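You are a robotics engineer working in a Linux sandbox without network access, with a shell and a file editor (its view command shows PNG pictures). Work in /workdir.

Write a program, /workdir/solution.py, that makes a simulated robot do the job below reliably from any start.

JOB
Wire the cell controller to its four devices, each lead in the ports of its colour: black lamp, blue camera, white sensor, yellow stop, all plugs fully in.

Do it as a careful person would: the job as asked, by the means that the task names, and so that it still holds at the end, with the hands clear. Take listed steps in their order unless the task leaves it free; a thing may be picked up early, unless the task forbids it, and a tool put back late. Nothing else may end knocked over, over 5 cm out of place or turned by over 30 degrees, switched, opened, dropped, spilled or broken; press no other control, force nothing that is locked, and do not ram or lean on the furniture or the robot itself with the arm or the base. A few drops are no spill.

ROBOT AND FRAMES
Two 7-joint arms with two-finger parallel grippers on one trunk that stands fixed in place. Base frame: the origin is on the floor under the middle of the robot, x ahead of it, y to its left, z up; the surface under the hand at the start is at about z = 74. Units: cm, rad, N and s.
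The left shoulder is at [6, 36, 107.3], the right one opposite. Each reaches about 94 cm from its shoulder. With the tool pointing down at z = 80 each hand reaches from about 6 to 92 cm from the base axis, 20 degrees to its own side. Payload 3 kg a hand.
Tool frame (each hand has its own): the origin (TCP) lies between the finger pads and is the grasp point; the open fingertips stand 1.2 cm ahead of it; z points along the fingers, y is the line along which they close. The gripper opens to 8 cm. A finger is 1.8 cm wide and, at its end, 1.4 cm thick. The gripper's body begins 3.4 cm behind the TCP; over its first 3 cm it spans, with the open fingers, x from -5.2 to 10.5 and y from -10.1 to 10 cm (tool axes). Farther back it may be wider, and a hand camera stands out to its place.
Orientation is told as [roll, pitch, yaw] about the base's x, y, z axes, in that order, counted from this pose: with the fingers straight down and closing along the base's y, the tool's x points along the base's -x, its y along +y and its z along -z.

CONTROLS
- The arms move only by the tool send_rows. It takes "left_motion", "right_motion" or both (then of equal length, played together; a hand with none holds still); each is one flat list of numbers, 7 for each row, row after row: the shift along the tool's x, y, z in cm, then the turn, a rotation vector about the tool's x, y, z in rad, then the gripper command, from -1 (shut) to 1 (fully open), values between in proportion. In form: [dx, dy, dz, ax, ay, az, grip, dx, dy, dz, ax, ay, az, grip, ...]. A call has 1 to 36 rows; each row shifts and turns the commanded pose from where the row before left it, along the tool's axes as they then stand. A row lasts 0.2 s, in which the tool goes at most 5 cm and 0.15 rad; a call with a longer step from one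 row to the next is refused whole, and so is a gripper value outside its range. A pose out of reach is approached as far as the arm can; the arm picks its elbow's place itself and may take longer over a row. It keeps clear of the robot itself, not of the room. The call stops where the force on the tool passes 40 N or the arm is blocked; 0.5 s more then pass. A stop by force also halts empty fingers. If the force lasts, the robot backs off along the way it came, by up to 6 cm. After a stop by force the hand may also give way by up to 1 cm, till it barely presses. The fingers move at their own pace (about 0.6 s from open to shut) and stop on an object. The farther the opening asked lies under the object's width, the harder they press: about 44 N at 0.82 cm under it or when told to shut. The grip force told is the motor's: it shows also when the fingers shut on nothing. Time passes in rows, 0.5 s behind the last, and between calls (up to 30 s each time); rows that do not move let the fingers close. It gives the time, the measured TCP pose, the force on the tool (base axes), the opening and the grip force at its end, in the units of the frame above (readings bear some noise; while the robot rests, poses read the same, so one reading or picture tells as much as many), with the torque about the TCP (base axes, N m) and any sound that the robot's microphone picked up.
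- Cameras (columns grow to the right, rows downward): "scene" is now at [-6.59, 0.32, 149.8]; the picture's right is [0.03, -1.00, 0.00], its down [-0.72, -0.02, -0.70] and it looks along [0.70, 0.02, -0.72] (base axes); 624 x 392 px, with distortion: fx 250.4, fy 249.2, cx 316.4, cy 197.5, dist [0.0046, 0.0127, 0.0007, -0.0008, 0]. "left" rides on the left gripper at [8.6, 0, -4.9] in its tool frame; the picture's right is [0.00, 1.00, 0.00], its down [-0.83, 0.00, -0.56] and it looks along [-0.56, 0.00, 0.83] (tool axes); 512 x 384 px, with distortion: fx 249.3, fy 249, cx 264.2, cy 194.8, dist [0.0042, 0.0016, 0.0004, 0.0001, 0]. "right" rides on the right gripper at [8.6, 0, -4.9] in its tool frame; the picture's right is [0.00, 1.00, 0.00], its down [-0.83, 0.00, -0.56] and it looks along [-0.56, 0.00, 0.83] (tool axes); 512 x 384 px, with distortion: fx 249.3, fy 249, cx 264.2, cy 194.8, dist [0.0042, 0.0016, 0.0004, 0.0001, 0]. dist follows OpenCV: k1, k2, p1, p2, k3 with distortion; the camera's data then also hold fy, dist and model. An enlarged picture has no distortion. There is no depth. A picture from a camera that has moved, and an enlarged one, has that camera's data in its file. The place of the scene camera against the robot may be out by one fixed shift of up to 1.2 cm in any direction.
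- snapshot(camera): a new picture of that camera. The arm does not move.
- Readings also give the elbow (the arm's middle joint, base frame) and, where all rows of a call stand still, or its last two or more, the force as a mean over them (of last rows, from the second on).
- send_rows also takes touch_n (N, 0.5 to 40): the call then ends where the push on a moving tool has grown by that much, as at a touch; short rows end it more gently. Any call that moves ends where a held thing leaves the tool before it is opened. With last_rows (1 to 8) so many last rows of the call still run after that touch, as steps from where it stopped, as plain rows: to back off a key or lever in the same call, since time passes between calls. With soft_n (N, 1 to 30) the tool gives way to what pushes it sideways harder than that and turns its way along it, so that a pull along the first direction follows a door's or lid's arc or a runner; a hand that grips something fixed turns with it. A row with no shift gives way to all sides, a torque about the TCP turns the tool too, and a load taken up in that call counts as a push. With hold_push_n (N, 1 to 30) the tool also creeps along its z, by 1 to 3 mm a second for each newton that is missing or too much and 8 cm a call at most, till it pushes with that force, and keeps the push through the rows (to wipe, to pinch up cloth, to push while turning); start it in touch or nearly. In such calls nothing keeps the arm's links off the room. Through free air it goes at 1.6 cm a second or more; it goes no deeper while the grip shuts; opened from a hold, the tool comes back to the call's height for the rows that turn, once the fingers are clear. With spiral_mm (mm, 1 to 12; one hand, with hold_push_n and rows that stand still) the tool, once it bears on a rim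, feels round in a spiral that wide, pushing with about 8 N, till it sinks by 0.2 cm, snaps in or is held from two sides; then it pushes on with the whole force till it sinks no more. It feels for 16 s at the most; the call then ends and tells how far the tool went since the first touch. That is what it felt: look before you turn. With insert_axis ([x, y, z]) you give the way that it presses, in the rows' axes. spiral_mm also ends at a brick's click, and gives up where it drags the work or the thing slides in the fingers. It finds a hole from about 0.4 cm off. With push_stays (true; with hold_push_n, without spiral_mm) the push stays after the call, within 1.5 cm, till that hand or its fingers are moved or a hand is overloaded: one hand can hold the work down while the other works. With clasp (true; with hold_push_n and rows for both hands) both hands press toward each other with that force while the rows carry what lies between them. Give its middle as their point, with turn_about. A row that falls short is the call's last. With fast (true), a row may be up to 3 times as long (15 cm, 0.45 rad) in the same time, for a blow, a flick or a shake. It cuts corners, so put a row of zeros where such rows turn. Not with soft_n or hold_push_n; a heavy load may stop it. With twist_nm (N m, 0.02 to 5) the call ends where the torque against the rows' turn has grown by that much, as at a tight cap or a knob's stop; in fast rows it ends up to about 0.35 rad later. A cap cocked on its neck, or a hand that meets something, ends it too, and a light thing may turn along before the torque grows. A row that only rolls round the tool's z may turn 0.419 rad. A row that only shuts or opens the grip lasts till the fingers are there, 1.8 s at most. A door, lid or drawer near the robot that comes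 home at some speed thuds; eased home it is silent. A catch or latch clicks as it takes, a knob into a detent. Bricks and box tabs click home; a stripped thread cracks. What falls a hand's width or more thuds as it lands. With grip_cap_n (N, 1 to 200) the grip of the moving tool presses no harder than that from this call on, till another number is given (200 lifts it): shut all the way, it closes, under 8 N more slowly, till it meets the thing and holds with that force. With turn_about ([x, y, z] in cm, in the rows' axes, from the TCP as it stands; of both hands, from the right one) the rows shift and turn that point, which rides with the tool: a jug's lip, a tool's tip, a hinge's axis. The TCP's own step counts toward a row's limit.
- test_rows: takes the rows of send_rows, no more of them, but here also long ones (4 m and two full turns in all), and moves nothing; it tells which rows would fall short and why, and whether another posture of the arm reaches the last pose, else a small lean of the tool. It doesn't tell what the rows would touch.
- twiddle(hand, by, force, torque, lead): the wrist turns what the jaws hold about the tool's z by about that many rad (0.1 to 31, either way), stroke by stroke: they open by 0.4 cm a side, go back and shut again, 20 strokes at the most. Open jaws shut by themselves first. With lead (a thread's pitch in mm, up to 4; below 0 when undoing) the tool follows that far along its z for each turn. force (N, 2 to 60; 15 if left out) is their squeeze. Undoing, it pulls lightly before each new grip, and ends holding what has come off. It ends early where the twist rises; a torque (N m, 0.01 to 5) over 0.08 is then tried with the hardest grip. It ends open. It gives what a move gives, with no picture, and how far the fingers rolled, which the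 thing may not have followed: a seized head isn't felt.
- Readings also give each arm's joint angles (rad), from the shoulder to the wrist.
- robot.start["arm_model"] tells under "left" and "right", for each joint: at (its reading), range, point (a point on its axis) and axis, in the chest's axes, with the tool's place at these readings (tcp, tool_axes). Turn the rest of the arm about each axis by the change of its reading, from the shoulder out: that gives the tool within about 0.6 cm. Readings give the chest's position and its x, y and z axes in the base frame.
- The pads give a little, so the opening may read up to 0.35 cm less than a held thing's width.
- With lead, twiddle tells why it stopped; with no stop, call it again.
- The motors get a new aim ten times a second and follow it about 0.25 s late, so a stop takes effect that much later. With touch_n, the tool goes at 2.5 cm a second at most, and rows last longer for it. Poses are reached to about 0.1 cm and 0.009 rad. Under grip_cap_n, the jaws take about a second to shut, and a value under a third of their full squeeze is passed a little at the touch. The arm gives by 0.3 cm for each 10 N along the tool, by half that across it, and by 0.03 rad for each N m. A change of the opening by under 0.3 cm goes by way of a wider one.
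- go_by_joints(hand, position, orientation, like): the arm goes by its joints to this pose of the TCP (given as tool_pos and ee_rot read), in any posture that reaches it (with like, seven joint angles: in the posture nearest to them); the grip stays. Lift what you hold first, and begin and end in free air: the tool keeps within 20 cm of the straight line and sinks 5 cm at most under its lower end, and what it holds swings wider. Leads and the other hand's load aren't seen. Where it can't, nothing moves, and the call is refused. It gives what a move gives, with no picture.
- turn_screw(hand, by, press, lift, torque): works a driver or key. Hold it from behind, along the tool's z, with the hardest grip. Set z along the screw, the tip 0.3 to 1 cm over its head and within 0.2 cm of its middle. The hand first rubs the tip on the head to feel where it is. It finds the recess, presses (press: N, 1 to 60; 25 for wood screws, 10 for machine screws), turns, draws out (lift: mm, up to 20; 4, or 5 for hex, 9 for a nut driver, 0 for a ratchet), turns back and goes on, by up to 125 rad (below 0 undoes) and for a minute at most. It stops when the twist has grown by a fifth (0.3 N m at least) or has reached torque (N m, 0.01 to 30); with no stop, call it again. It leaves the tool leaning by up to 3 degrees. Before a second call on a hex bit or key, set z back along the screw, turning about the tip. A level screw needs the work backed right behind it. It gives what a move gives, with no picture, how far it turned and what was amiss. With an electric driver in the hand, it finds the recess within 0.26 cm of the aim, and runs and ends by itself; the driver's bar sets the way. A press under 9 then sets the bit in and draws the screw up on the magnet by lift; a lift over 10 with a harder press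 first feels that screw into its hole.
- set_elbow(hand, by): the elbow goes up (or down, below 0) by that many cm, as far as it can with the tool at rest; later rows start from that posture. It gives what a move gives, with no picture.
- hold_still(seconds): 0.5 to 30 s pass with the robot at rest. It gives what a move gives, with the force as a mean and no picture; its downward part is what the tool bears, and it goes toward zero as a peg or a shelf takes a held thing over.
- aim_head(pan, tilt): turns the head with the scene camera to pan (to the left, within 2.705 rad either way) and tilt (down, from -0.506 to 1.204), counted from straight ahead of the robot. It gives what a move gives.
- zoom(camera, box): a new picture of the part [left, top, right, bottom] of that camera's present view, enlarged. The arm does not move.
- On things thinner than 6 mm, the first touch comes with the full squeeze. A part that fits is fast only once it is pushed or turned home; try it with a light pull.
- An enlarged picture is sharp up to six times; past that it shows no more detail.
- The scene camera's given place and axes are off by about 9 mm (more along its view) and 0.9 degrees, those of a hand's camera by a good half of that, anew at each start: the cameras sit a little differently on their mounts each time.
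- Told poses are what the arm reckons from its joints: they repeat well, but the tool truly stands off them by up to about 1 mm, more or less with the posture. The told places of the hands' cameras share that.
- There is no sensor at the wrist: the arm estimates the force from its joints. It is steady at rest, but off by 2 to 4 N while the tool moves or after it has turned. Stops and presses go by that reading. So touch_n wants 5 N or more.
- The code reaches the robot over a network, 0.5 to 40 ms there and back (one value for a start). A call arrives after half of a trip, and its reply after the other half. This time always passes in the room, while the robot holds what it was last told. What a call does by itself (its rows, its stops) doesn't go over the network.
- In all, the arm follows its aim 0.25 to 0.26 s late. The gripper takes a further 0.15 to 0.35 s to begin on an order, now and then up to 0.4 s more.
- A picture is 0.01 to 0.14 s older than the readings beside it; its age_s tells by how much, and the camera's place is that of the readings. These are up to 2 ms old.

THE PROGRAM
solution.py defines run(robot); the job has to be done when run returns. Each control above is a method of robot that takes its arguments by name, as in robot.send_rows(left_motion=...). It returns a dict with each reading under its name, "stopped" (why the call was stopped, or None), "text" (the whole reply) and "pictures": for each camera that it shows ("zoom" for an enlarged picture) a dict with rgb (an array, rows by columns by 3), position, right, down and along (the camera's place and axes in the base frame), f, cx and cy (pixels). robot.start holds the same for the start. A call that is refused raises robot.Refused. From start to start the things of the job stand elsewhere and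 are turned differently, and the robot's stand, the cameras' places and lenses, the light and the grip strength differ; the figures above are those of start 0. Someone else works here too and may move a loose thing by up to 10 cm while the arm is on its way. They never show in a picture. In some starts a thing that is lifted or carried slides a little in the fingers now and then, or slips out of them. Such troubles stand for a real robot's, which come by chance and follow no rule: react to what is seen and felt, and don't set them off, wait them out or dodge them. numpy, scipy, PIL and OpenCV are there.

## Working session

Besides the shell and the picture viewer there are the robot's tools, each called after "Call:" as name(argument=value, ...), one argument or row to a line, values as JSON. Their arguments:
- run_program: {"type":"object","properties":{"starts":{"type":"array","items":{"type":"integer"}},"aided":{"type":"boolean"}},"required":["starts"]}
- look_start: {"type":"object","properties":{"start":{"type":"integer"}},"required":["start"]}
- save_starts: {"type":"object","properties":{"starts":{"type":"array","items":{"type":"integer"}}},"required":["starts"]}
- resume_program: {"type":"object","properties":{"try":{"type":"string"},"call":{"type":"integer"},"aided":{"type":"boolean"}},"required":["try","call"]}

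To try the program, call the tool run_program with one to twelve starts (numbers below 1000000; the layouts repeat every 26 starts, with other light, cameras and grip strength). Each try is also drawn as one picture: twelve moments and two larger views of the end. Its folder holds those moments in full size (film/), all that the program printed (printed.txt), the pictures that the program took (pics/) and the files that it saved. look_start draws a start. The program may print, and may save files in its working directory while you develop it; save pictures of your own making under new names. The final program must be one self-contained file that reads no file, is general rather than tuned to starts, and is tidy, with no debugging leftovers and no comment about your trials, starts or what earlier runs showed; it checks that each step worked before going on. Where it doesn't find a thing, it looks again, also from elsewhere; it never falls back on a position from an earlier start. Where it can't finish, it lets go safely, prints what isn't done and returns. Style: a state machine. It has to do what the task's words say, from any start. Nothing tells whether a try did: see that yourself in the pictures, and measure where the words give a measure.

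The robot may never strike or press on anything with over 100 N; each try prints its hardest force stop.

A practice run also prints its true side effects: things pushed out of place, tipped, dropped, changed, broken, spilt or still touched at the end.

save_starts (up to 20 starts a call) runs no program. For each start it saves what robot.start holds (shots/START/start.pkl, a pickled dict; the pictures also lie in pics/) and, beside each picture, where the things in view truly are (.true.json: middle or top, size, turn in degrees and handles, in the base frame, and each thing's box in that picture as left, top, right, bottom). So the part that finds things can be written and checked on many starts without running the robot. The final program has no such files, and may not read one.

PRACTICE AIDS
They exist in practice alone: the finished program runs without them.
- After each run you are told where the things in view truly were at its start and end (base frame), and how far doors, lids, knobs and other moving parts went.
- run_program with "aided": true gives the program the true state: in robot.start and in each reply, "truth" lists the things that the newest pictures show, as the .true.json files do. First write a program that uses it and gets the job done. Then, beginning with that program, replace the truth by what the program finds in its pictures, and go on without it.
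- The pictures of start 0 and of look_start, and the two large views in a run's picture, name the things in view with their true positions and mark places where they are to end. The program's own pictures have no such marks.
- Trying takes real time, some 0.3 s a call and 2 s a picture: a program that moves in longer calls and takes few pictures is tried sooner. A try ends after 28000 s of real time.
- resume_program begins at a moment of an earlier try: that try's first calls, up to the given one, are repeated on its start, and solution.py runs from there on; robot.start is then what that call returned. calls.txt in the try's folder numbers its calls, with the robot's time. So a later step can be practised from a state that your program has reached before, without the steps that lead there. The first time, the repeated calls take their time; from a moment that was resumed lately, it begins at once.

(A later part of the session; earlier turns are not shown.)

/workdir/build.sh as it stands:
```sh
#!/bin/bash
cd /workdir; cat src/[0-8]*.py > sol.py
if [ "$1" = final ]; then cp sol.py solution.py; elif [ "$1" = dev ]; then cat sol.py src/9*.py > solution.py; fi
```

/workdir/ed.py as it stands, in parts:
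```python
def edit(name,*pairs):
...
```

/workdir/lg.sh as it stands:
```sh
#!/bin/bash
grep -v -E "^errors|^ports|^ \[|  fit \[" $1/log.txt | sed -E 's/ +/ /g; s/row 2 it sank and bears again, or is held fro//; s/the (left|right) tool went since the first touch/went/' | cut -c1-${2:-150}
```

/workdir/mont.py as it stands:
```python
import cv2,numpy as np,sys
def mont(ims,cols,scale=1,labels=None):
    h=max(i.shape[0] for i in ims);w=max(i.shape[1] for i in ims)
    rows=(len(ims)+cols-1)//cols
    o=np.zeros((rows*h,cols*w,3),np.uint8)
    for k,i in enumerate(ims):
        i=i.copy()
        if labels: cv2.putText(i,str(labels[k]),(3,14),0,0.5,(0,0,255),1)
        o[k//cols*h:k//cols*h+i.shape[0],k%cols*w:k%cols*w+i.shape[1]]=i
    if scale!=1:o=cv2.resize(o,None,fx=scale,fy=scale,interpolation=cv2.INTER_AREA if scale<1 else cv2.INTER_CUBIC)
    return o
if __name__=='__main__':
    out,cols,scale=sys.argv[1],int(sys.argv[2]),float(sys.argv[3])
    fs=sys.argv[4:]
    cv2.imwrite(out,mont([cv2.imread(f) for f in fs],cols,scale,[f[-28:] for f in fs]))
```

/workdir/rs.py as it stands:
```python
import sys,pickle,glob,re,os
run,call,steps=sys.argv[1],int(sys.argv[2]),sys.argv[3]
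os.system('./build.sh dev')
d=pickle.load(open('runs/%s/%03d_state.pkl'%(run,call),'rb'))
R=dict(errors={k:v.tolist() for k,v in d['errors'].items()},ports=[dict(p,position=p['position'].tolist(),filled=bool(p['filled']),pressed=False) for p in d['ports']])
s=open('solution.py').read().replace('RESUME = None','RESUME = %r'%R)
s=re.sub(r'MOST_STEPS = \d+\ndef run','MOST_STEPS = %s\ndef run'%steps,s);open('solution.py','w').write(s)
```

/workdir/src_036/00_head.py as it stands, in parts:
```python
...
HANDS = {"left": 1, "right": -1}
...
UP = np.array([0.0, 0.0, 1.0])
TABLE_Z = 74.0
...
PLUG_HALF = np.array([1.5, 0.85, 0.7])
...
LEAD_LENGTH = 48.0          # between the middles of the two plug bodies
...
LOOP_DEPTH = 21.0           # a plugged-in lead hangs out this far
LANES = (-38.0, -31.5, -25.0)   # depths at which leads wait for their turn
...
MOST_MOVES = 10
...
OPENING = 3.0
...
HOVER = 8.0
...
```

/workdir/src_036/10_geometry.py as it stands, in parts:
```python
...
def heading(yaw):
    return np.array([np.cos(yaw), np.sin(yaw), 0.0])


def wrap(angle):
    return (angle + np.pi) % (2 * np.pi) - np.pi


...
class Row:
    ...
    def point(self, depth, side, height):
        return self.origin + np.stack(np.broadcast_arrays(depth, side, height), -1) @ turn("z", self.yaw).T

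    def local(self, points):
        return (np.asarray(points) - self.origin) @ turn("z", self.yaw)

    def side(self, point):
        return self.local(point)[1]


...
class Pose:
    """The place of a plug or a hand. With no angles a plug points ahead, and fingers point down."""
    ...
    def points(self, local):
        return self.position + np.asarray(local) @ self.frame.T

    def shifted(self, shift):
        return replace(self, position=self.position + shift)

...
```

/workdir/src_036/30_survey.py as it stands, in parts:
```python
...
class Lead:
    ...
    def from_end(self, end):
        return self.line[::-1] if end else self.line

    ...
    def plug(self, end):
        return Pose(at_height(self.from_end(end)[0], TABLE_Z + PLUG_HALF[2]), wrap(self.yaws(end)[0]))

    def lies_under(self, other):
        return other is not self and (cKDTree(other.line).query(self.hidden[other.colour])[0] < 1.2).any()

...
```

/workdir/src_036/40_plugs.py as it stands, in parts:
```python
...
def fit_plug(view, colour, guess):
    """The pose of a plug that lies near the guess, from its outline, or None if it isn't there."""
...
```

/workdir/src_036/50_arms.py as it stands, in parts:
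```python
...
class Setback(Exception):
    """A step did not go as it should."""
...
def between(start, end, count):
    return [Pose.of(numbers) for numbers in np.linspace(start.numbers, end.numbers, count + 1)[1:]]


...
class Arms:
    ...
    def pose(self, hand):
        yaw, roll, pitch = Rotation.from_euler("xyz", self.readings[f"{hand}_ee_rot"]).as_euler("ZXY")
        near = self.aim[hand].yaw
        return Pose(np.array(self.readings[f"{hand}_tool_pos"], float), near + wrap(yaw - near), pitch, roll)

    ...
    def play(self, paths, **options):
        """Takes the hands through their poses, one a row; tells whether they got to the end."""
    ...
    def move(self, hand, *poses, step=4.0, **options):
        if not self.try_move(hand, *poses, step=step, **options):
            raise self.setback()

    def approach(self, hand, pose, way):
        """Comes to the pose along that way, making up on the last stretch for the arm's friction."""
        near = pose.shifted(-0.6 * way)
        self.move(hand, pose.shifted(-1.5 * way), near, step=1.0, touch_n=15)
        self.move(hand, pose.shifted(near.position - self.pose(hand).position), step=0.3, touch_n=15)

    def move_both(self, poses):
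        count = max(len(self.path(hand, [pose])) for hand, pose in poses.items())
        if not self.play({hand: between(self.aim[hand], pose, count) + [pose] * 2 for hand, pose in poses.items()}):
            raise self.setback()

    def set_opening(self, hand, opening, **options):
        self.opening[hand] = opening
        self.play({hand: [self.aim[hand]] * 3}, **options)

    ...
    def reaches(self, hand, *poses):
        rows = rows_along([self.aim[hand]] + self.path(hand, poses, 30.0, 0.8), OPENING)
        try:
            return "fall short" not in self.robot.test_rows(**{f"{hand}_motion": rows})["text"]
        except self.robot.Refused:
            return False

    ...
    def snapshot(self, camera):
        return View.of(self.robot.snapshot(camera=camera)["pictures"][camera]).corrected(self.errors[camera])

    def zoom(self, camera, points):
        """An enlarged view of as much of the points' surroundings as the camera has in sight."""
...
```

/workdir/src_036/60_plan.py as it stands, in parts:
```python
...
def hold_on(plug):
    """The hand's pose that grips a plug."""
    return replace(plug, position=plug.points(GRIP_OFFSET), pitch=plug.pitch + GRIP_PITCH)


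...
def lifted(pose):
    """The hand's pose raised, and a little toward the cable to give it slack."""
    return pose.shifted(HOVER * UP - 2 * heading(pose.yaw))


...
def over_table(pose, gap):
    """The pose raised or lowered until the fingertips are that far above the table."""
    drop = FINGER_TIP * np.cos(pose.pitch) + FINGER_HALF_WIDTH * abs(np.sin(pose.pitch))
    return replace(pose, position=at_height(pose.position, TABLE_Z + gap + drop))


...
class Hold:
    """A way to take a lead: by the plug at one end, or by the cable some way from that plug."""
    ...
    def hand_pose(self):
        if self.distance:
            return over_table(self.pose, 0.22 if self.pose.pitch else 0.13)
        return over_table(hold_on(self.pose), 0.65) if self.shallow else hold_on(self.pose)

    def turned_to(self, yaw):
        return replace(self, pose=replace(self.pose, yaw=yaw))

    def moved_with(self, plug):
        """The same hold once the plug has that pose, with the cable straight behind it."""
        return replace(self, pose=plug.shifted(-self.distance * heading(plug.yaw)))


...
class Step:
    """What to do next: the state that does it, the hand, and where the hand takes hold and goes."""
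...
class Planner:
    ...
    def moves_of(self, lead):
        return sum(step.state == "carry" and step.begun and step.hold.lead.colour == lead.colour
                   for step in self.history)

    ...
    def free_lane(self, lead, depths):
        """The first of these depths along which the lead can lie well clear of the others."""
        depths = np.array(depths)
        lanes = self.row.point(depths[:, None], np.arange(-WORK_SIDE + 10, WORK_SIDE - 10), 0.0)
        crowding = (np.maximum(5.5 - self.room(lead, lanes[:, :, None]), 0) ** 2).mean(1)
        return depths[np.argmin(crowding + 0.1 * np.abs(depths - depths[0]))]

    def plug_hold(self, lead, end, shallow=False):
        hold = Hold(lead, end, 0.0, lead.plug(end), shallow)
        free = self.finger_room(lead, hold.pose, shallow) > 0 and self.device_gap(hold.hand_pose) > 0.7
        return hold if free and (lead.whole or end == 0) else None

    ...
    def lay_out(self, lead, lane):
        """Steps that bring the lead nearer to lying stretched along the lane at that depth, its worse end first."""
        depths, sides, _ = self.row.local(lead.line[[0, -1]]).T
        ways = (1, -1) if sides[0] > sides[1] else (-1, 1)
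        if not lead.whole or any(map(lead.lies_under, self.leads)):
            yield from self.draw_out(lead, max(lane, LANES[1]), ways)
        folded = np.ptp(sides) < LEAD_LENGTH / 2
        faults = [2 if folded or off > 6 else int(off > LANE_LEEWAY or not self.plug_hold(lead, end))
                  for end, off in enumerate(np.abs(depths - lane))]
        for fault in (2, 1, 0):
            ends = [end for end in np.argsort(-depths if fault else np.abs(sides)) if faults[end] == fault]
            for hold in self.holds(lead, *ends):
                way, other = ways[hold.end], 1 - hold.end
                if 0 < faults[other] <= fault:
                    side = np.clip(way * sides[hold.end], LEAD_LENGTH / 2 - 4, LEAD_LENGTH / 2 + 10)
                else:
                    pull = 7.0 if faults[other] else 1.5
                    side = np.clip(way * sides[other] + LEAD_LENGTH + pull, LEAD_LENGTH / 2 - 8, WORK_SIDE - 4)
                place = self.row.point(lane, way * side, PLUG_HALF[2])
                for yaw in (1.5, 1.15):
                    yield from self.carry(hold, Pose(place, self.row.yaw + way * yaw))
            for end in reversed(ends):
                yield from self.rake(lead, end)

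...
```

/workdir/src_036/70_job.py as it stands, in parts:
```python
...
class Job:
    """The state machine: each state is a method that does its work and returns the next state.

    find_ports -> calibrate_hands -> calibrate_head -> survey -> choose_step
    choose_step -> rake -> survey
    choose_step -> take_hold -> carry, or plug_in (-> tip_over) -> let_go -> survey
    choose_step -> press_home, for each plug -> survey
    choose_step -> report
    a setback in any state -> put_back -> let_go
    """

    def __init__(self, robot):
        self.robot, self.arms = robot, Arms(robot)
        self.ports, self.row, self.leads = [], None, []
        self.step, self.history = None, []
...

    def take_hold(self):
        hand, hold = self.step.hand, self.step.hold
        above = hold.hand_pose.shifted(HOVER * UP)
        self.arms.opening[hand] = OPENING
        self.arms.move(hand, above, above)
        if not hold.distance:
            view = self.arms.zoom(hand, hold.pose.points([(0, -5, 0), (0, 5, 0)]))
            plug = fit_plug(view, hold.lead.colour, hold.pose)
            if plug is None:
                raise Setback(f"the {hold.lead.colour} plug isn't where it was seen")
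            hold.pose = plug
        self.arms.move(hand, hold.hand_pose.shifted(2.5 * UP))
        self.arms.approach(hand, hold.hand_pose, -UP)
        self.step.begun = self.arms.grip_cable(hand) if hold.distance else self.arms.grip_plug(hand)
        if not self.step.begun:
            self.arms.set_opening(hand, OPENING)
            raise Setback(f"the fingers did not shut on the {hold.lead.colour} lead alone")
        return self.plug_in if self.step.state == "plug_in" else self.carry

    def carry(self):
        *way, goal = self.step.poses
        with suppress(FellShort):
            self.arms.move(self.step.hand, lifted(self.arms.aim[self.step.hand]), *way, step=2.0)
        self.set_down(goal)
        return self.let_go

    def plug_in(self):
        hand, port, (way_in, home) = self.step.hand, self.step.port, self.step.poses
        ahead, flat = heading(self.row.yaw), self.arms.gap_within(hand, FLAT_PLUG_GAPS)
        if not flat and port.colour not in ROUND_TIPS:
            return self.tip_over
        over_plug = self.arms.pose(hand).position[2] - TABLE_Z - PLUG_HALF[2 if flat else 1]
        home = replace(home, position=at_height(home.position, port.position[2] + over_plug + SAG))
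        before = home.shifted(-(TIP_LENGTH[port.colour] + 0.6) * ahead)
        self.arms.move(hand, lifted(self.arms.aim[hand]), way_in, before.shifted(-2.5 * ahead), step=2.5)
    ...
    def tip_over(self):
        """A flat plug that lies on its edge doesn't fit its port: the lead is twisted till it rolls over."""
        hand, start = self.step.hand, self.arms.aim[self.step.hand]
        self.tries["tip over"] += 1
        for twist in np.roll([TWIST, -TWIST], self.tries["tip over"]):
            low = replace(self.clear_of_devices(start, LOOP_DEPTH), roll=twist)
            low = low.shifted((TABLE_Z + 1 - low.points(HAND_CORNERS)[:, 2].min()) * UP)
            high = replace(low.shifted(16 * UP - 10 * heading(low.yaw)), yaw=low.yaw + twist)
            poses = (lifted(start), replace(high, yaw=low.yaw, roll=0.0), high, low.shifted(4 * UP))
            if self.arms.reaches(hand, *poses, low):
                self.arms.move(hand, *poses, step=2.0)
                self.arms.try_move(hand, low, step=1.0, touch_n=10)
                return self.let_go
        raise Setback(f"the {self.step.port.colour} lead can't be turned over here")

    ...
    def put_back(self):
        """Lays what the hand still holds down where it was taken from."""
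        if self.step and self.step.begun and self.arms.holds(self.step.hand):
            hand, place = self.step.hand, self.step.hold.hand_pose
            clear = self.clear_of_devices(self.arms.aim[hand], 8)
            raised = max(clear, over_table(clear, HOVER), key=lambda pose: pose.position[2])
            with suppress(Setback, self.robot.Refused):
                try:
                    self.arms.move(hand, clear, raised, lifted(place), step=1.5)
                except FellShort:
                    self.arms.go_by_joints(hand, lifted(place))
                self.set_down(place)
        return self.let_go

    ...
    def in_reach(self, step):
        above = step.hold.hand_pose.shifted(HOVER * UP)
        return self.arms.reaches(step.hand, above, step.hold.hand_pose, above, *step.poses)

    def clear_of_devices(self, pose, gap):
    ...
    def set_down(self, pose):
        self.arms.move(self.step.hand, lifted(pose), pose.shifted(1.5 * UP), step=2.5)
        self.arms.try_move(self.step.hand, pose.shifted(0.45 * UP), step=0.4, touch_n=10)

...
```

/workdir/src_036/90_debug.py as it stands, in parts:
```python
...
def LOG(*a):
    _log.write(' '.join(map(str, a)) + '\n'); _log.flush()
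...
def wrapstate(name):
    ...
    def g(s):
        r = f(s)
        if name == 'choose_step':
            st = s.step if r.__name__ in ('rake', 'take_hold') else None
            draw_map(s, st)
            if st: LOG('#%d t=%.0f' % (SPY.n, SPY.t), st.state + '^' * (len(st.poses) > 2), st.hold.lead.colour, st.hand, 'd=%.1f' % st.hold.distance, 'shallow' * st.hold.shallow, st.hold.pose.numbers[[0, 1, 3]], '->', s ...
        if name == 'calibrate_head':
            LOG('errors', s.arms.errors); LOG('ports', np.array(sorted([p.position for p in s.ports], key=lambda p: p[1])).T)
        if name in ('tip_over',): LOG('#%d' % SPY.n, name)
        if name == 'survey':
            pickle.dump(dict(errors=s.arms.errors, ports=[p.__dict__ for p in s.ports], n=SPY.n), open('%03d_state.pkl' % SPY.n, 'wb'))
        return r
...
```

```bash
cd /workdir && ./lg.sh runs/024_start75 140; echo; ./lg.sh runs/033_start201 140; python3 mont.py v/a.png 5 0.56 $(ls runs/033_start201/map*.png | sed -n '1,15p') $(ls runs/024_start75/map*.png | sed -n '1,15p')
```

```text
#23 t=24 carry yellow right d=0.0 [ 57.38 -37.66 -1.28] -> [ 38.93 -36.96 -1.5 ] K<W 
#40 t=54 carry yellow left d=0.0 [44.98 9.54 1.53] -> [38.93 10.54 1.5 ] K<W 
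#57 t=79 carry blue right d=0.0 [ 57.58 -29.86 -1.42] -> [ 45.43 -29.16 -1.5 ] K<W 
#74 t=107 carry blue left d=0.0 [51.18 17.74 1.57] -> [45.43 18.94 1.5 ] K<W 
#91 t=135 carry black left d=0.0 [63.78 27.34 1.78] -> [51.93 26.64 1.5 ] 
#108 t=162 rake black left d=26.0 [60.42 5.96 -0. ] -> [56.42 5.96 -0. ] W<K 
#116 t=175 carry black right d=16.0 [62.46 -1.34 -0.77] -> [50.85 -5.4 -1.5 ] W<K 
#131 t=198 carry black right d=0.0 [ 57.98 -19.66 -1.06] -> [ 51.93 -21.46 -1.5 ] 
 gap 1.33 z 75.67
#148 t=225 carry white left d=0.0 [64.38 19.94 1.64] -> [58.43 19.24 1.5 ] 
#165 t=251 carry white right d=4.0 [ 65.84 -23.25 -1.24] -> [ 58.2 -25.17 -1.5 ] 
#179 t=271 plug_in white right d=0.0 [ 58.78 -29.06 -1.5 ] -> [ 74.78 -24.89 -0. ] 
 SNAP [-0.06 -0.08 0.15] 1.62
#196 t=299 plug_in white right d=0.0 [57.98 13.54 1.5 ] -> [ 74.78 -13.56 -0. ] 
 SNAP [ 0.09 -0.12 0.24] 1.63
#214 t=331 plug_in black left d=0.0 [50.18 26.14 1.58] -> [74.78 25.16 -0. ] 
 gap 1.33 z 75.71
 SNAP [ 0.28 -0.09 0.05] 1.33
#232 t=362 plug_in black left d=0.0 [ 51.58 -11.66 -1.73] -> [74.78 -1.85 -0. ] 
 gap 1.34 z 75.71
 SNAP [ 0.13 -0.08 0.03] 1.34
#250 t=394 plug_in blue left d=0.0 [45.78 20.14 1.5 ] -> [74.78 15.16 -0. ] 
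 SNAP [-0. -0.1 0.27] 1.62
#268 t=426 plug_in blue left d=0.0 [ 46.58 -18.26 -1.93] -> [74.78 3.85 -0. ] 
 SNAP [ 0.05 -0.1 0.6 ] 1.58
#286 t=460 plug_in yellow right d=0.0 [ 39.38 -36.66 -1.48] -> [ 74.78 -34.93 -0. ] 
 SNAP [-0.12 -0.04 0.17] 1.63
#304 t=495 plug_in yellow right d=0.0 [42.58 -3.66 2.03] -> [74.78 -7.85 -0. ] 
 SNAP [ 0.05 -0.09 0.25] 1.62
!! All eight plugs are in.

#23 t=23 carry yellow right d=0.0 [ 54.34 -27.02 -1.32] -> [ 38.89 -26.29 -1.5 ] W<K 
#40 t=51 carry yellow left d=0.0 [45.24 20. 1.5 ] -> [39. 21.61 1.5 ] W<K 
#56 t=73 carry blue right d=0.0 [ 57.56 -18.63 -1.44] -> [ 45.41 -19.31 -1.5 ] W<K 
#73 t=101 carry blue left d=0.0 [51.06 26.98 1.43] -> [45.51 28.4 1.5 ] W<K 
#89 t=122 carry black left d=0.0 [63.47 31.96 1.64] -> [52.02 31.28 1.5 ] W<K 
#106 t=151 carry black right d=16.0 [64.24 3.28 -0.91] -> [50.87 -1.36 -1.5 ] W<K 
#121 t=174 carry black right d=4.0 [59.58 -8.15 -0.5 ] -> [ 51.69 -14.53 -1.5 ] W<K 
#136 t=197 carry white right d=7.5 [ 66.02 -24.7 -1.09] -> [ 57.92 -24.15 -1.5 ] 
#150 t=216 carry white left d=7.5 [66.47 7.9 1.02] -> [57.99 10.39 1.5 ] 
#164 t=236 plug_in white right d=0.0 [ 58.34 -30.23 -1.57] -> [ 74.76 -20. -0. ] 
#181 t=264 plug_in white right d=0.0 [58.24 18.37 1.5 ] -> [74.78 -8.77 -0. ] 
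#199 t=295 plug_in black left d=0.0 [50.26 29.79 1.57] -> [74.86 29.9 -0. ] 
 gap 1.33 z 75.76
#217 t=328 plug_in black left d=0.0 [51.58 -7.22 -1.76] -> [74.81 2.89 -0. ] 
 gap 1.33 z 75.7
#235 t=360 plug_in blue left d=0.0 [45.86 28.99 1.5 ] -> [74.84 19.88 -0. ] 
#253 t=404 plug_in blue left d=0.0 [ 46.37 -13.41 -1.96] -> [74.82 8.57 -0. ] 
#271 t=436 plug_in yellow right d=0.0 [ 39.35 -25.59 -1.48] -> [ 74.74 -29.91 -0. ] 
#289 t=471 plug_in yellow right d=0.0 [43.2 1.4 1.98] -> [74.79 -3.09 -0. ] 
 gap 1.33 z 79.03
 gap 1.35 z 79.05
!! All eight plugs are in.
```

View /workdir/v/a.png

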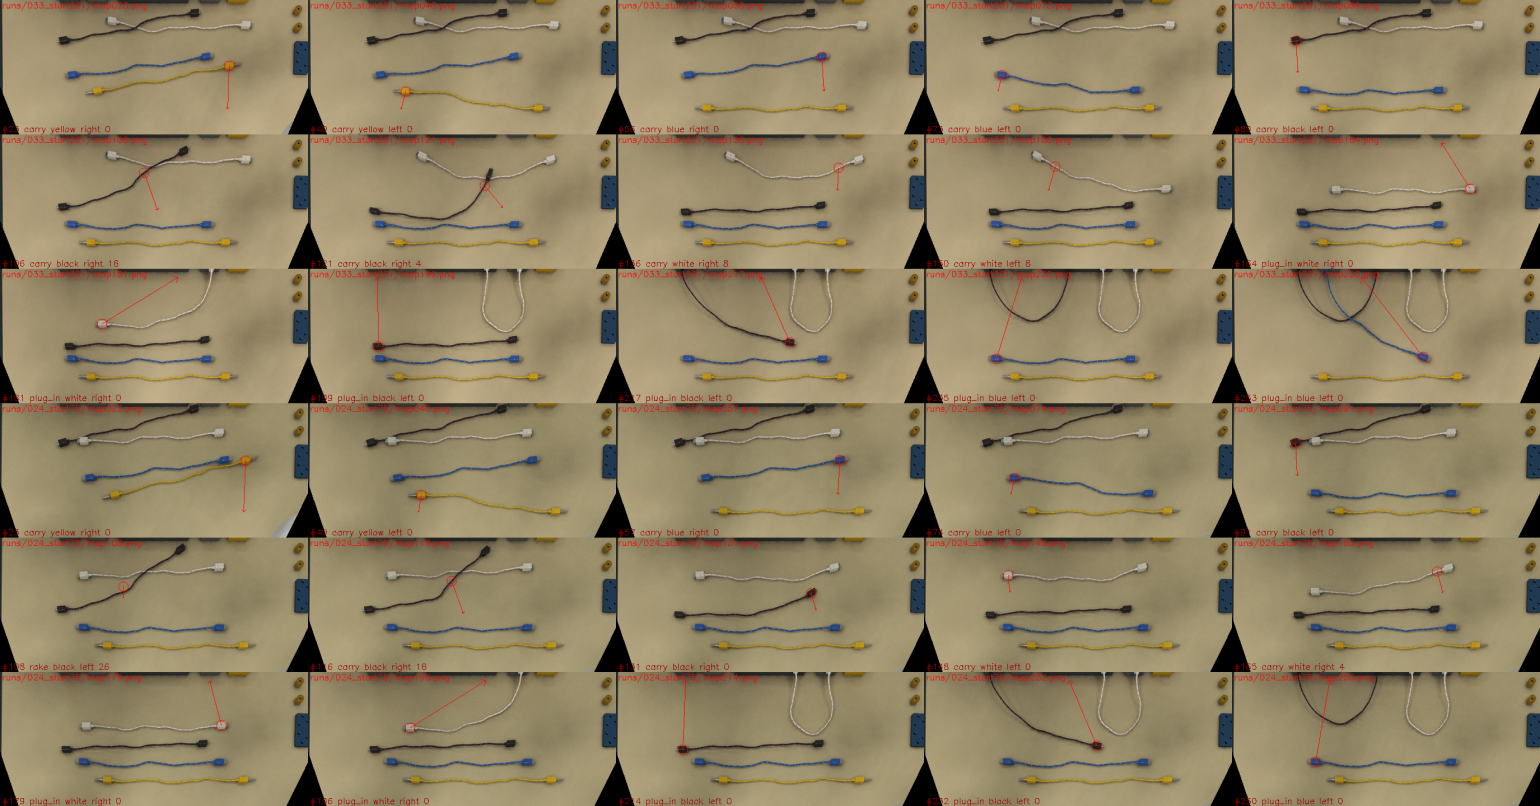

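```bash
cd /workdir && cat > src/91_test.py <<'EOF'
_cs = Job.choose_step
def choose_step(s):
    if s.tries['test']: return _cs(s)
    s.tries['test'] = 1
    lead = next(l for l in s.leads if l.colour == 'blue')
    ends = sorted((0, 1), key=lambda e: -lead.from_end(e)[0, 1])
    for (hand, way), end in zip(HANDS.items(), ends):
        hold = Hold(lead, end, 0.0, lead.plug(end))
        s.step = Step('carry', hand, hold, [])
        s.take_hold()
    mid = (s.arms.aim['left'].position + s.arms.aim['right'].position) / 2
    def at(half, z): return {h: hold_on(Pose(np.array([mid[0], mid[1] + w * half, TABLE_Z + z]), w * 1.57)) for h, w in HANDS.items()}
    s.arms.move_both({h: s.arms.aim[h].shifted(2 * UP) for h in HANDS})
    s.arms.move_both(at(22.5, 3))
    goal = at(26, 3)
    s.arms.play({h: between(s.arms.aim[h], goal[h], 30) for h in HANDS}, touch_n=15)
    LOG('pulled', s.arms.readings['stopped'], [(s.arms.readings[h + '_force'], s.arms.readings[h + '_tool_pos']) for h in HANDS], mid)
    s.arms.snapshot('scene')
    s.robot.hold_still(seconds=5)
    s.arms.move_both(at(23.7, 3))
    s.arms.move_both(at(23.7, 1.2))
    return s.let_go
Job.choose_step = choose_step
Job.to_press = lambda s: []
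EOF
python3 rs.py 036_start410 399 0
```

```text
(no output)
```

Call:
resume_program(
  try="036_start410",
  call=399,
)

```text
start 410: the program ran to its end; ended at 689 s after 36 calls; force stops 1, the hardest at 40 N; side effects: none; picture: runs/037_start410/film.png
truly, at the start (base frame, cm): yellow lead middle [49.8, 5.8, 74.3]; yellow plug middle [48.0, 30.7, 74.7], turned 4.0 degrees; yellow plug middle [51.3, -19.1, 74.7], turned -176.0 degrees; blue lead middle [69.6, 10.7, 74.3]; blue plug middle [67.5, 34.7, 74.7], turned 5.0 degrees; blue plug middle [71.9, -13.4, 74.7], turned -175.0 degrees; black lead middle [68.4, -7.2, 74.3]; black plug middle [62.8, 16.1, 74.7], turned 13.0 degrees; black plug middle [73.8, -30.6, 74.7], turned -167.0 degrees; white lead middle [67.4, -1.0, 74.3]; white plug middle [69.6, 22.8, 74.7], turned -5.0 degrees; white plug middle [65.5, -24.9, 74.7], turned 175.0 degrees; palm cover middle [57.0, -52.9, 74.4], turned -2.0 degrees
truly, at the end (base frame, cm): yellow lead middle [64.6, -16.5, 75.9]; yellow plug middle [76.5, -3.0, 78.0], turned -90.0 degrees; yellow plug middle [76.5, -30.0, 78.0], turned -90.0 degrees; blue lead middle [56.8, 10.5, 74.8]; blue plug middle [56.0, 34.2, 75.0], turned 78.0 degrees; blue plug middle [56.1, -13.6, 74.8], turned -42.0 degrees; black lead middle [38.2, -8.0, 74.3]; black plug middle [38.9, 15.9, 74.7], turned -14.0 degrees; black plug middle [38.5, -31.9, 74.7], turned -178.0 degrees; white lead middle [42.3, -9.5, 74.7]; white plug middle [45.5, -32.7, 74.7], turned 5.0 degrees; white plug middle [45.6, 13.1, 74.7], turned 166.0 degrees; palm cover middle [57.0, -52.9, 74.4], turned -2.0 degrees; thumb nut middle [67.5, -51.5, 74.7], turned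 90.0 degrees; gripper palm middle [55.7, -65.0, 76.0], turned -87.0 degrees; thumb nut middle [73.7, -51.5, 74.7], turned 90.0 degrees
Not done: these plugs are not fully in: white, white, yellow, blue, yellow, blue, black, black.
steps 0 setbacks 0
```

```bash
cd /workdir && cat runs/037_start410/log.txt | cut -c1-250; ls runs/037_start410/pics | tr '\n' ' '; cat mont.py
```

```text
     fit [61.18 31.53 74.7   0.16  0.    0.  ] moved [-0.35 -0.21 -0.01]  0.1s
     gap 1.35 z 75.63
     fit [ 51.7  -11.39  74.7   -1.55   0.     0.  ] moved [-0.45 -0.12  0.04]  0.1s
     gap 1.35 z 75.64
     #23 row 28 changed by as much as was asked; the c {} [56.22, 34.39, 78.12] [0.5, -7.0, 0.4]
pulled stopped in row 28 (left hand): the force on the tool changed by as much as was asked; the commanded pose now lies on the row's line, as far along as the tool got [([0.5, -7.0, 0.4], [56.22, 34.39, 78.12]), ([-0.3, 6.6, 0.4], [56.08, -13.55, 78
  fit [ unwind [1.021, -0.853, -1.126, 2.519, -0.906, 1.045, 0.48] [-0.274, -0.358, 0.087, 2.594, 0.101, 0.707, -0.264] 2.7999999999999545 None
  fit [ unwind [-0.665, -0.412, 0.48, 2.59, 0.316, 0.742, -0.41] [-0.283, -0.356, 0.096, 2.588, 0.105, 0.717, -0.262] 1.3000000000000682 None
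!! Not done: these plugs are not fully in: white, white, yellow, blue, yellow, blue, black, black.
448_zoom.json 448_zoom.png 449_left.json 449_left.png 450_right.json 450_right.png 451_scene.json 451_scene.png 453_zoom.json 453_zoom.png 454_zoom.json 454_zoom.png 456_zoom.json 456_zoom.png 463_zoom.json 463_zoom.png 472_scene.json 472_scene.png 483_zoom.json 483_zoom.png 484_zoom.json 484_zoom.png import cv2,numpy as np,sys
def mont(ims,cols,scale=1,labels=None):
    h=max(i.shape[0] for i in ims);w=max(i.shape[1] for i in ims)
    rows=(len(ims)+cols-1)//cols
    o=np.zeros((rows*h,cols*w,3),np.uint8)
    for k,i in enumerate(ims):
        i=i.copy()
        if labels: cv2.putText(i,str(labels[k]),(3,14),0,0.5,(0,0,255),1)
        o[k//cols*h:k//cols*h+i.shape[0],k%cols*w:k%cols*w+i.shape[1]]=i
    if scale!=1:o=cv2.resize(o,None,fx=scale,fy=scale,interpolation=cv2.INTER_AREA if scale<1 else cv2.INTER_CUBIC)
    return o
if __name__=='__main__':
    out,cols,scale=sys.argv[1],int(sys.argv[2]),float(sys.argv[3])
    fs=sys.argv[4:]
    cv2.imwrite(out,mont([cv2.imread(f) for f in fs],cols,scale,[f[-28:] for f in fs]))
```

```bash
cd /workdir && P=runs/037_start410/pics; python3 mont.py v/a.png 2 1.0 $P/453_zoom.png $P/472_scene.png $P/483_zoom.png $P/484_zoom.png
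```

```text
(no output)
```

View /workdir/v/a.png

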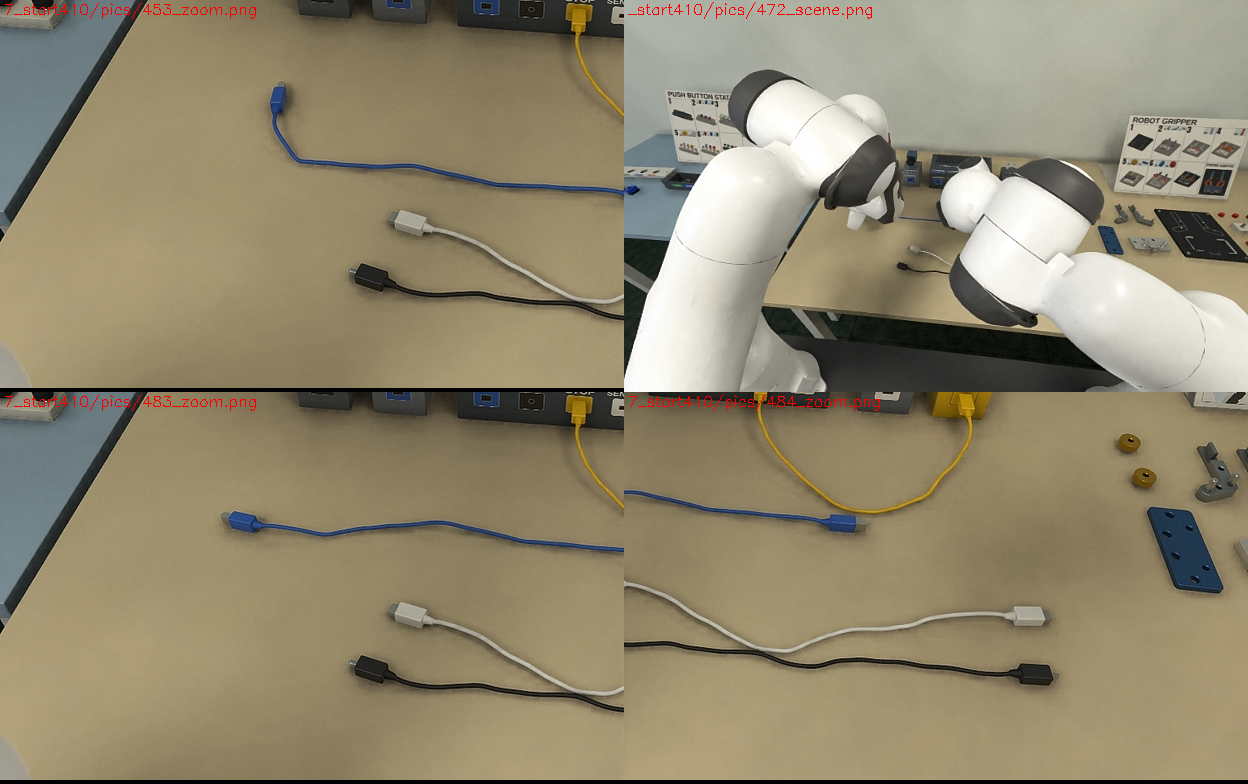

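```bash
cd /workdir && rm src/91_test.py && cat ed.py && cat > e1.py <<'EOF'
from ed import edit
edit('60',
'''    port: Port = None
    begun: bool = False
''', '''    port: Port = None
    partner: "Step" = None      # what the other hand does, if both are needed
    begun: bool = False
''',
'''    def moves_of(self, lead):…    def free_ports''',
'''    def done_to(self, lead):
        return [step for step in self.history if step.begun and step.hold.lead.colour == lead.colour]

    def times(self, lead, *states):
        return sum(step.state in states for step in self.done_to(lead))

''',
'''        movable = [lead for lead in waiting if self.moves_of(lead) < MOST_MOVES]
''', '''        movable = [lead for lead in waiting if self.times(lead, "carry", "draw_out", "straighten") < MOST_MOVES]
''',
'''            if lead.lies_under(other) and other.lies_under(lead) and self.moves_of(lead) >= 2:
''', '''            if lead.lies_under(other) and other.lies_under(lead) and self.times(lead, "draw_out") >= 2:
''',
'''            tidy = self.lay_out(lead, self.free_lane(lead, np.arange(-LOOP_DEPTH + 2.5, LANES[0] - 2, -1.0)))
''', '''            lane = self.free_lane(lead, np.arange(-LOOP_DEPTH + 2.5, LANES[0] - 2, -1.0))
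            if [step.state for step in self.done_to(lead)[-2:]] == ["tip_over"] * 2:
                yield from self.straighten(lead, lane)      # a kink keeps it from rolling over
            tidy = self.lay_out(lead, lane)
''',
'''            ends = [end for end in np.argsort(-depths if fault else np.abs(sides)) if faults[end] == fault]
''', '''            ends = [end for end in np.argsort(-depths if fault else np.abs(sides)) if faults[end] == fault]
            if not fault and not any(faults):
                yield from self.straighten(lead, lane)
''',
'''        holds = self.holds(lead, 0, 1)
        anchored''', '''        holds = [hold for hold in self.holds(lead, 0, 1) if hold.distance < 7]     # farther in, the cable would kink
        anchored''',
'''                yield Step("carry", hand, start, [Pose(above, start.pose.yaw / 2, -0.7),
                                                  *(Pose(point, plug.yaw, -0.7) for point in (*away, top)),
                                                  hold.moved_with(plug).hand_pose])
''', '''                yield Step("draw_out", hand, start, [Pose(above, start.pose.yaw / 2, -0.7),
                                                     *(Pose(point, plug.yaw, -0.7) for point in (*away, top)),
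                                                     hold.moved_with(plug).hand_pose])

    def straighten(self, lead, lane):
        """The step that takes the kinks out of a lead: both hands pull it taut and lay it along the lane."""
        sides = self.row.side(lead.line[[0, -1]])
        holds = [self.plug_hold(lead, end) or self.plug_hold(lead, end, shallow=True) for end in np.argsort(-sides)]
        if all(holds) and np.ptp(sides) > LEAD_LENGTH / 2 and not any(map(lead.lies_under, self.leads)):
            steps = []
            for (hand, way), hold in zip(HANDS.items(), holds):
                plug = Pose(self.row.point(lane, way * LEAD_LENGTH / 2, PLUG_HALF[2]), self.row.yaw + way * np.pi / 2)
                steps.append(Step("straighten", hand, hold.turned_to(plug.yaw + wrap(hold.pose.yaw - plug.yaw)),
                                  [hold.moved_with(plug).hand_pose]))
            yield replace(steps[0], partner=steps[1])
''')
EOF
python3 e1.py && grep -n "def side" -A4 src/*.py && grep -n "def free_ports" -B10 -A3 src/60_plan.py
```

```text
def edit(name,*pairs):
    import glob
    p=glob.glob(f'/workdir/src/{name}*')[0];s=open(p).read()
    for a,b in zip(pairs[::2],pairs[1::2]):
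        if '…' in a:
            x,y=a.split('…');i=s.index(x);j=s.index(y,i+len(x)) if y else len(s);assert s.count(x)==1,x
            s=s[:i]+b+s[j:]
        else:
            assert s.count(a)==1,(s.count(a),a);s=s.replace(a,b)
    open(p,'w').write(s)
src/10_geometry.py:88:    def side(self, point):
src/10_geometry.py-89-        return self.local(point)[1]
src/10_geometry.py-90-
src/10_geometry.py-91-
src/10_geometry.py-92-@dataclass
134-
135-    def depths(self, lead):
136-        return self.row.local(lead.line)[:, 0]
137-
138-    def done_to(self, lead):
139-        return [step for step in self.history if step.begun and step.hold.lead.colour == lead.colour]
140-
141-    def times(self, lead, *states):
142-        return sum(step.state in states for step in self.done_to(lead))
143-
144:    def free_ports(self, lead):
145-        return [port for port in self.ports if port.colour == lead.colour and not port.filled]
146-
147-    def outward(self, lead):
```

```bash
cd /workdir && cat > e1.py <<'EOF'
from ed import edit
edit('10', '''        return self.local(point)[1]
''', '''        return self.local(point)[..., 1]
''')
edit('60', '''            if not fault and not any(faults):
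                yield from self.straighten(lead, lane)
''', '',
'''        for fault in (2, 1, 0):
''', '''        if not any(faults):
            yield from self.straighten(lead, lane)
        for fault in (2, 1, 0):
''')
edit('70',
'''    choose_step -> take_hold -> carry, or plug_in (-> tip_over) -> let_go -> survey
''', '''    choose_step -> take_hold -> carry, draw_out, straighten or plug_in (-> tip_over) -> let_go -> survey
''',
'''    def take_hold(self):…    def plug_in''',
'''    def take_hold(self):
        for step in filter(None, (self.step, self.step.partner)):
            self.reach_for(step.hand, step.hold)
            if not (self.arms.grip_cable if step.hold.distance else self.arms.grip_plug)(step.hand):
                raise Setback(f"the fingers did not shut on the {step.hold.lead.colour} lead alone")
        self.step.begun = True
        return getattr(self, self.step.state)

    def carry(self):
        with suppress(FellShort):
            self.arms.move(self.step.hand, lifted(self.arms.aim[self.step.hand]), step=2.0)
        self.set_down(self.step.poses[-1])
        return self.let_go

    def draw_out(self):
        *way, goal = self.step.poses
        with suppress(FellShort):
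            self.arms.move(self.step.hand, lifted(self.arms.aim[self.step.hand]), *way, step=2.0)
        self.set_down(goal)
        return self.let_go

    def straighten(self):
        def over_goals(up, apart):
            return {step.hand: step.poses[-1].shifted(up * UP + apart * heading(step.poses[-1].yaw))
                    for step in (self.step, self.step.partner)}

        self.arms.move_both({hand: lifted(self.arms.aim[hand]) for hand in HANDS})
        self.arms.move_both(over_goals(HOVER, -2.0))
        self.arms.move_both(over_goals(3.0, -1.0))
        self.arms.pull_taut(over_goals(3.0, 2.5))
        self.arms.move_both(over_goals(0.6, -0.3))
        return self.let_go

''',
'''        hand, start = self.step.hand, self.arms.aim[self.step.hand]
        self.tries["tip over"] += 1
''', '''        hand, start = self.step.hand, self.arms.aim[self.step.hand]
        self.step.state = "tip_over"
        self.tries["tip over"] += 1
''',
'''        if self.step and self.step.begun and self.arms.holds(self.step.hand):
            hand, place = self.step.hand, self.step.hold.hand_pose
''', '''        if self.step and self.step.begun and self.step.partner:
            with suppress(Setback, self.robot.Refused):
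                self.arms.move_both({hand: over_table(self.arms.aim[hand], 1.5) for hand in HANDS})
        elif self.step and self.step.begun and self.arms.holds(self.step.hand):
            hand, place = self.step.hand, self.step.hold.hand_pose
''',
'''        return self.arms.reaches(step.hand, above, step.hold.hand_pose, above, *step.poses)
''', '''        return (self.arms.reaches(step.hand, above, step.hold.hand_pose, above, *step.poses)
                and (step.partner is None or self.in_reach(step.partner)))

    def reach_for(self, hand, hold):
        """Sets the open fingers down around the hold, after a close look if it is a plug."""
        above = hold.hand_pose.shifted(HOVER * UP)
        self.arms.opening[hand] = OPENING
        self.arms.move(hand, above, above)
        if not hold.distance:
            view = self.arms.zoom(hand, hold.pose.points([(0, -5, 0), (0, 5, 0)]))
            plug = fit_plug(view, hold.lead.colour, hold.pose)
            if plug is None:
                raise Setback(f"the {hold.lead.colour} plug isn't where it was seen")
            hold.pose = plug
        self.arms.move(hand, hold.hand_pose.shifted(2.5 * UP))
        self.arms.approach(hand, hold.hand_pose, -UP)
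''')
edit('50', '''    def set_opening(''', '''    def pull_taut(self, poses):
        """Moves both hands toward these poses till the lead between them pulls back."""
        self.play({hand: between(self.aim[hand], pose, 30) for hand, pose in poses.items()}, touch_n=12)

    def set_opening(''')
edit('90', "st.state + '^' * (len(st.poses) > 2)", "st.state")
EOF
python3 e1.py && python3 rs.py 036_start410 286 20
```

```text
(no output)
```

Call:
resume_program(
  try="036_start410",
  call=286,
)

```text
start 410: the program ran to its end; ended at 912 s after 259 calls; force stops 1, the hardest at 40 N; side effects: none; picture: runs/038_start410/film.png
truly, at the start (base frame, cm): yellow lead middle [49.8, 5.8, 74.3]; yellow plug middle [48.0, 30.7, 74.7], turned 4.0 degrees; yellow plug middle [51.3, -19.1, 74.7], turned -176.0 degrees; blue lead middle [69.6, 10.7, 74.3]; blue plug middle [67.5, 34.7, 74.7], turned 5.0 degrees; blue plug middle [71.9, -13.4, 74.7], turned -175.0 degrees; black lead middle [68.4, -7.2, 74.3]; black plug middle [62.8, 16.1, 74.7], turned 13.0 degrees; black plug middle [73.8, -30.6, 74.7], turned -167.0 degrees; white lead middle [67.4, -1.0, 74.3]; white plug middle [69.6, 22.8, 74.7], turned -5.0 degrees; white plug middle [65.5, -24.9, 74.7], turned 175.0 degrees; palm cover middle [57.0, -52.9, 74.4], turned -2.0 degrees
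truly, at the end (base frame, cm): yellow lead middle [64.6, -16.5, 75.8]; yellow plug middle [76.5, -3.0, 78.0], turned -90.0 degrees; yellow plug middle [76.5, -30.0, 78.0], turned -90.0 degrees; blue lead middle [63.4, 14.6, 75.6]; blue plug middle [75.6, 20.0, 78.0], turned -90.0 degrees; blue plug middle [75.6, 8.7, 78.0], turned -90.0 degrees; black lead middle [64.5, 16.2, 76.0]; black plug middle [75.5, 30.0, 78.0], turned -89.0 degrees; black plug middle [75.5, 3.0, 78.0], turned -89.0 degrees; white lead middle [63.3, -13.4, 76.5]; white plug middle [75.4, -20.0, 78.0], turned 90.0 degrees; white plug middle [75.4, -8.7, 78.0], turned 90.0 degrees; palm cover middle [57.0, -52.9, 74.4], turned -2.0 degrees; thumb nut middle [67.5, -51.5, 74.7], turned 90.0 degrees; gripper palm middle [55.7, -65.0, 76.0], turned -87.0 degrees; thumb nut middle [73.7, -51.5, 74.7], turned 90.0 degrees
All eight plugs are in.
steps 10 setbacks 0
```

```bash
cd /workdir && ./lg.sh runs/038_start410 150; python3 rs.py 036_start410 399 22
```

```text
#8 t=473 straighten white left d=0.0 [45.74 15.93 1.43] -> [45.43 23.23 1.57] B<Y 
 #26 row 20 changed by as much as was asked; the c {} [45.44, 23.69, 78.64] [1.0, -5.9, -1.3]
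 #29 miss [ 0.03 2.97 -6.24 0.01 -0.01 0. ] [-1.339, -1.065, 2.032, 2.436, 0.997, 0.77, 1.456] []
 #30 miss [ 0.03 2.99 -6.24 0.01 -0.01 0. ] [-1.339, -1.065, 2.032, 2.436, 0.997, 0.77, 1.456] []
#37 t=516 carry blue left d=11.5 [65.79 22.72 1.31] -> [52.62 22.46 1.5 ] B<Y 
 no reach left hand: row 11 (row 11: the arm is stretched; short by 4.2 cm and 0.0 rad; another posture of the arm reaches 
#52 t=536 draw_out blue left d=0.0 [53.93 33.73 1.5 ] -> [53.38 36.24 1.5 ] B<Y 
#70 t=578 carry black left d=5.0 [40.87 10.8 1.08] -> [38.58 12.24 1.5 ] 
#85 t=600 plug_in blue left d=0.0 [53.53 37.33 1.5 ] -> [74.73 19.92 0. ] 
#102 t=627 plug_in blue left d=0.0 [ 56.15 -12.26 -1.13] -> [74.74 8.6 0. ] 
#120 t=657 plug_in white right d=0.0 [ 46.36 -23.47 -1.57] -> [ 74.75 -20.02 0. ] 
#138 t=690 plug_in white right d=0.0 [48.34 10.93 1.77] -> [74.75 -8.78 0. ] 
#156 t=721 plug_in black left d=0.0 [39.74 16.73 1.29] -> [74.73 29.95 0. ] 
#174 t=752 plug_in black left d=0.0 [44.15 -3.27 -1.98] -> [74.74 2.91 0. ] 
!! All eight plugs are in.
```

Call:
resume_program(
  try="036_start410",
  call=399,
)

```text
start 410: the program ran to its end; ended at 1167 s after 309 calls; force stops 1, the hardest at 40 N; side effects: none; picture: runs/039_start410/film.png
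truly, at the start (base frame, cm): yellow lead middle [49.8, 5.8, 74.3]; yellow plug middle [48.0, 30.7, 74.7], turned 4.0 degrees; yellow plug middle [51.3, -19.1, 74.7], turned -176.0 degrees; blue lead middle [69.6, 10.7, 74.3]; blue plug middle [67.5, 34.7, 74.7], turned 5.0 degrees; blue plug middle [71.9, -13.4, 74.7], turned -175.0 degrees; black lead middle [68.4, -7.2, 74.3]; black plug middle [62.8, 16.1, 74.7], turned 13.0 degrees; black plug middle [73.8, -30.6, 74.7], turned -167.0 degrees; white lead middle [67.4, -1.0, 74.3]; white plug middle [69.6, 22.8, 74.7], turned -5.0 degrees; white plug middle [65.5, -24.9, 74.7], turned 175.0 degrees; palm cover middle [57.0, -52.9, 74.4], turned -2.0 degrees
truly, at the end (base frame, cm): yellow lead middle [64.6, -16.5, 75.8]; yellow plug middle [76.5, -3.0, 78.0], turned -90.0 degrees; yellow plug middle [76.5, -30.0, 78.0], turned -90.0 degrees; blue lead middle [63.6, 15.2, 75.7]; blue plug middle [75.6, 20.0, 78.0], turned -90.0 degrees; blue plug middle [75.6, 8.7, 78.0], turned -90.0 degrees; black lead middle [64.5, 16.2, 76.0]; black plug middle [75.5, 30.0, 78.0], turned -90.0 degrees; black plug middle [75.5, 3.0, 78.0], turned -90.0 degrees; white lead middle [63.3, -13.5, 76.4]; white plug middle [75.4, -20.0, 78.0], turned 90.0 degrees; white plug middle [75.4, -8.7, 78.0], turned 90.0 degrees; palm cover middle [57.0, -52.9, 74.4], turned -2.0 degrees; thumb nut middle [67.5, -51.5, 74.7], turned 90.0 degrees; gripper palm middle [55.7, -65.0, 76.0], turned -87.0 degrees; thumb nut middle [73.7, -51.5, 74.7], turned 90.0 degrees
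straighten: stopped in row 3 (left hand): the force on the tool passed its limit at 40 N (the readin
All eight plugs are in.
steps 12 setbacks 1
```

```bash
cd /workdir && ./lg.sh runs/039_start410 190; sed -n '20,32p' runs/038_start410/calls.txt | cut -c1-200; wc -l runs/038_start410/calls.txt; sed -n '305,320p' runs/038_start410/calls.txt | cut -c1-200;
```

```text
#8 t=638 straighten white left d=0.0 [45.94 12.93 1.37] -> [45.43 23.23 1.57] 
 #26 row 20 changed by as much as was asked; the c {} [45.54, 23.65, 78.75] [0.2, -5.2, -0.3]
 #29 miss [-0.08 3.04 -6.32 0.01 -0.01 0. ] [-1.33, -1.08, 2.028, 2.436, 1.014, 0.78, 1.44] []
 #30 miss [-0.07 3.01 -6.27 0.01 -0.01 0. ] [-1.328, -1.08, 2.026, 2.436, 1.012, 0.782, 1.442] []
#37 t=681 plug_in blue left d=0.0 [61.53 31.74 0.17] -> [74.73 19.92 0. ] 
 gap 1.35 z 75.72
#47 tip_over
#54 t=708 carry blue right d=0.0 shallow [46.94 0.13 -0.74] -> [ 53.4 -19.07 -1.5 ] K<B W<B 
#72 t=732 straighten blue left d=0.0 [50.73 26.13 0.93] -> [51.93 23.23 1.57] W<B 
 gap 1.35 z 75.66
 gap 1.35 z 75.68
 #90 row 22 changed by as much as was asked; the c {} [51.98, 23.92, 78.7] [-0.7, -6.2, 0.6]
 #91 row 3 passed its limit at 40 N (the readings {} [51.87, 23.53, 76.8] [0.3, 0.5, -0.6]
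!! straighten: stopped in row 3 (left hand): the force on the tool passed its limit at 40 N (the readings are from after the stop); the commanded pose is now the measured one
#102 t=786 carry white left d=8.0 [46.97 14.09 0.97] -> [44.87 17.05 1.5 ] 
#117 t=807 plug_in blue left d=0.0 [52.73 23.13 1.24] -> [74.73 19.92 0. ] 
 gap 1.35 z 75.74
#127 tip_over
#134 t=837 plug_in blue left d=0.0 [52.53 25.13 1.74] -> [74.73 19.92 0. ] 
#152 t=882 plug_in blue left d=0.0 [ 53.95 -16.07 -1.68] -> [74.74 8.6 0. ] 
#170 t=915 plug_in white right d=0.0 [ 46.36 -23.07 -1.62] -> [ 74.75 -20.02 0. ] 
#188 t=948 plug_in white right d=0.0 [47.74 10.73 1.78] -> [74.75 -8.78 0. ] 
#206 t=979 plug_in black left d=0.0 [39.14 15.53 1.27] -> [74.73 29.95 0. ] 
#224 t=1010 plug_in black left d=0.0 [44.35 -3.27 -1.96] -> [74.74 2.91 0. ] 
!! All eight plugs are in.
20 26.9 s zoom
21 26.9 s zoom
22 27.9 s zoom
23 27.9 s zoom
24 28.9 s test_rows
25 33.5 s send_rows
26 33.5 s zoom
27 34.5 s send_rows
28 36.5 s send_rows
29 37.6 s send_rows
30 39.9 s send_rows
31 41.0 s send_rows
32 42.5 s send_rows
545 runs/038_start410/calls.txt
305 489.7 s send_rows
306 490.8 s send_rows
307 493.1 s send_rows
308 494.2 s send_rows
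309 495.7 s send_rows
310 497.0 s send_rows
311 498.3 s send_rows
312 502.8 s send_rows
313 504.2 s send_rows
314 505.7 s send_rows
315 506.6 s send_rows
316 507.7 s send_rows
317 509.2 s send_rows
318 510.5 s send_rows
319 514.0 s send_rows
320 515.9 s go_by_joints
```

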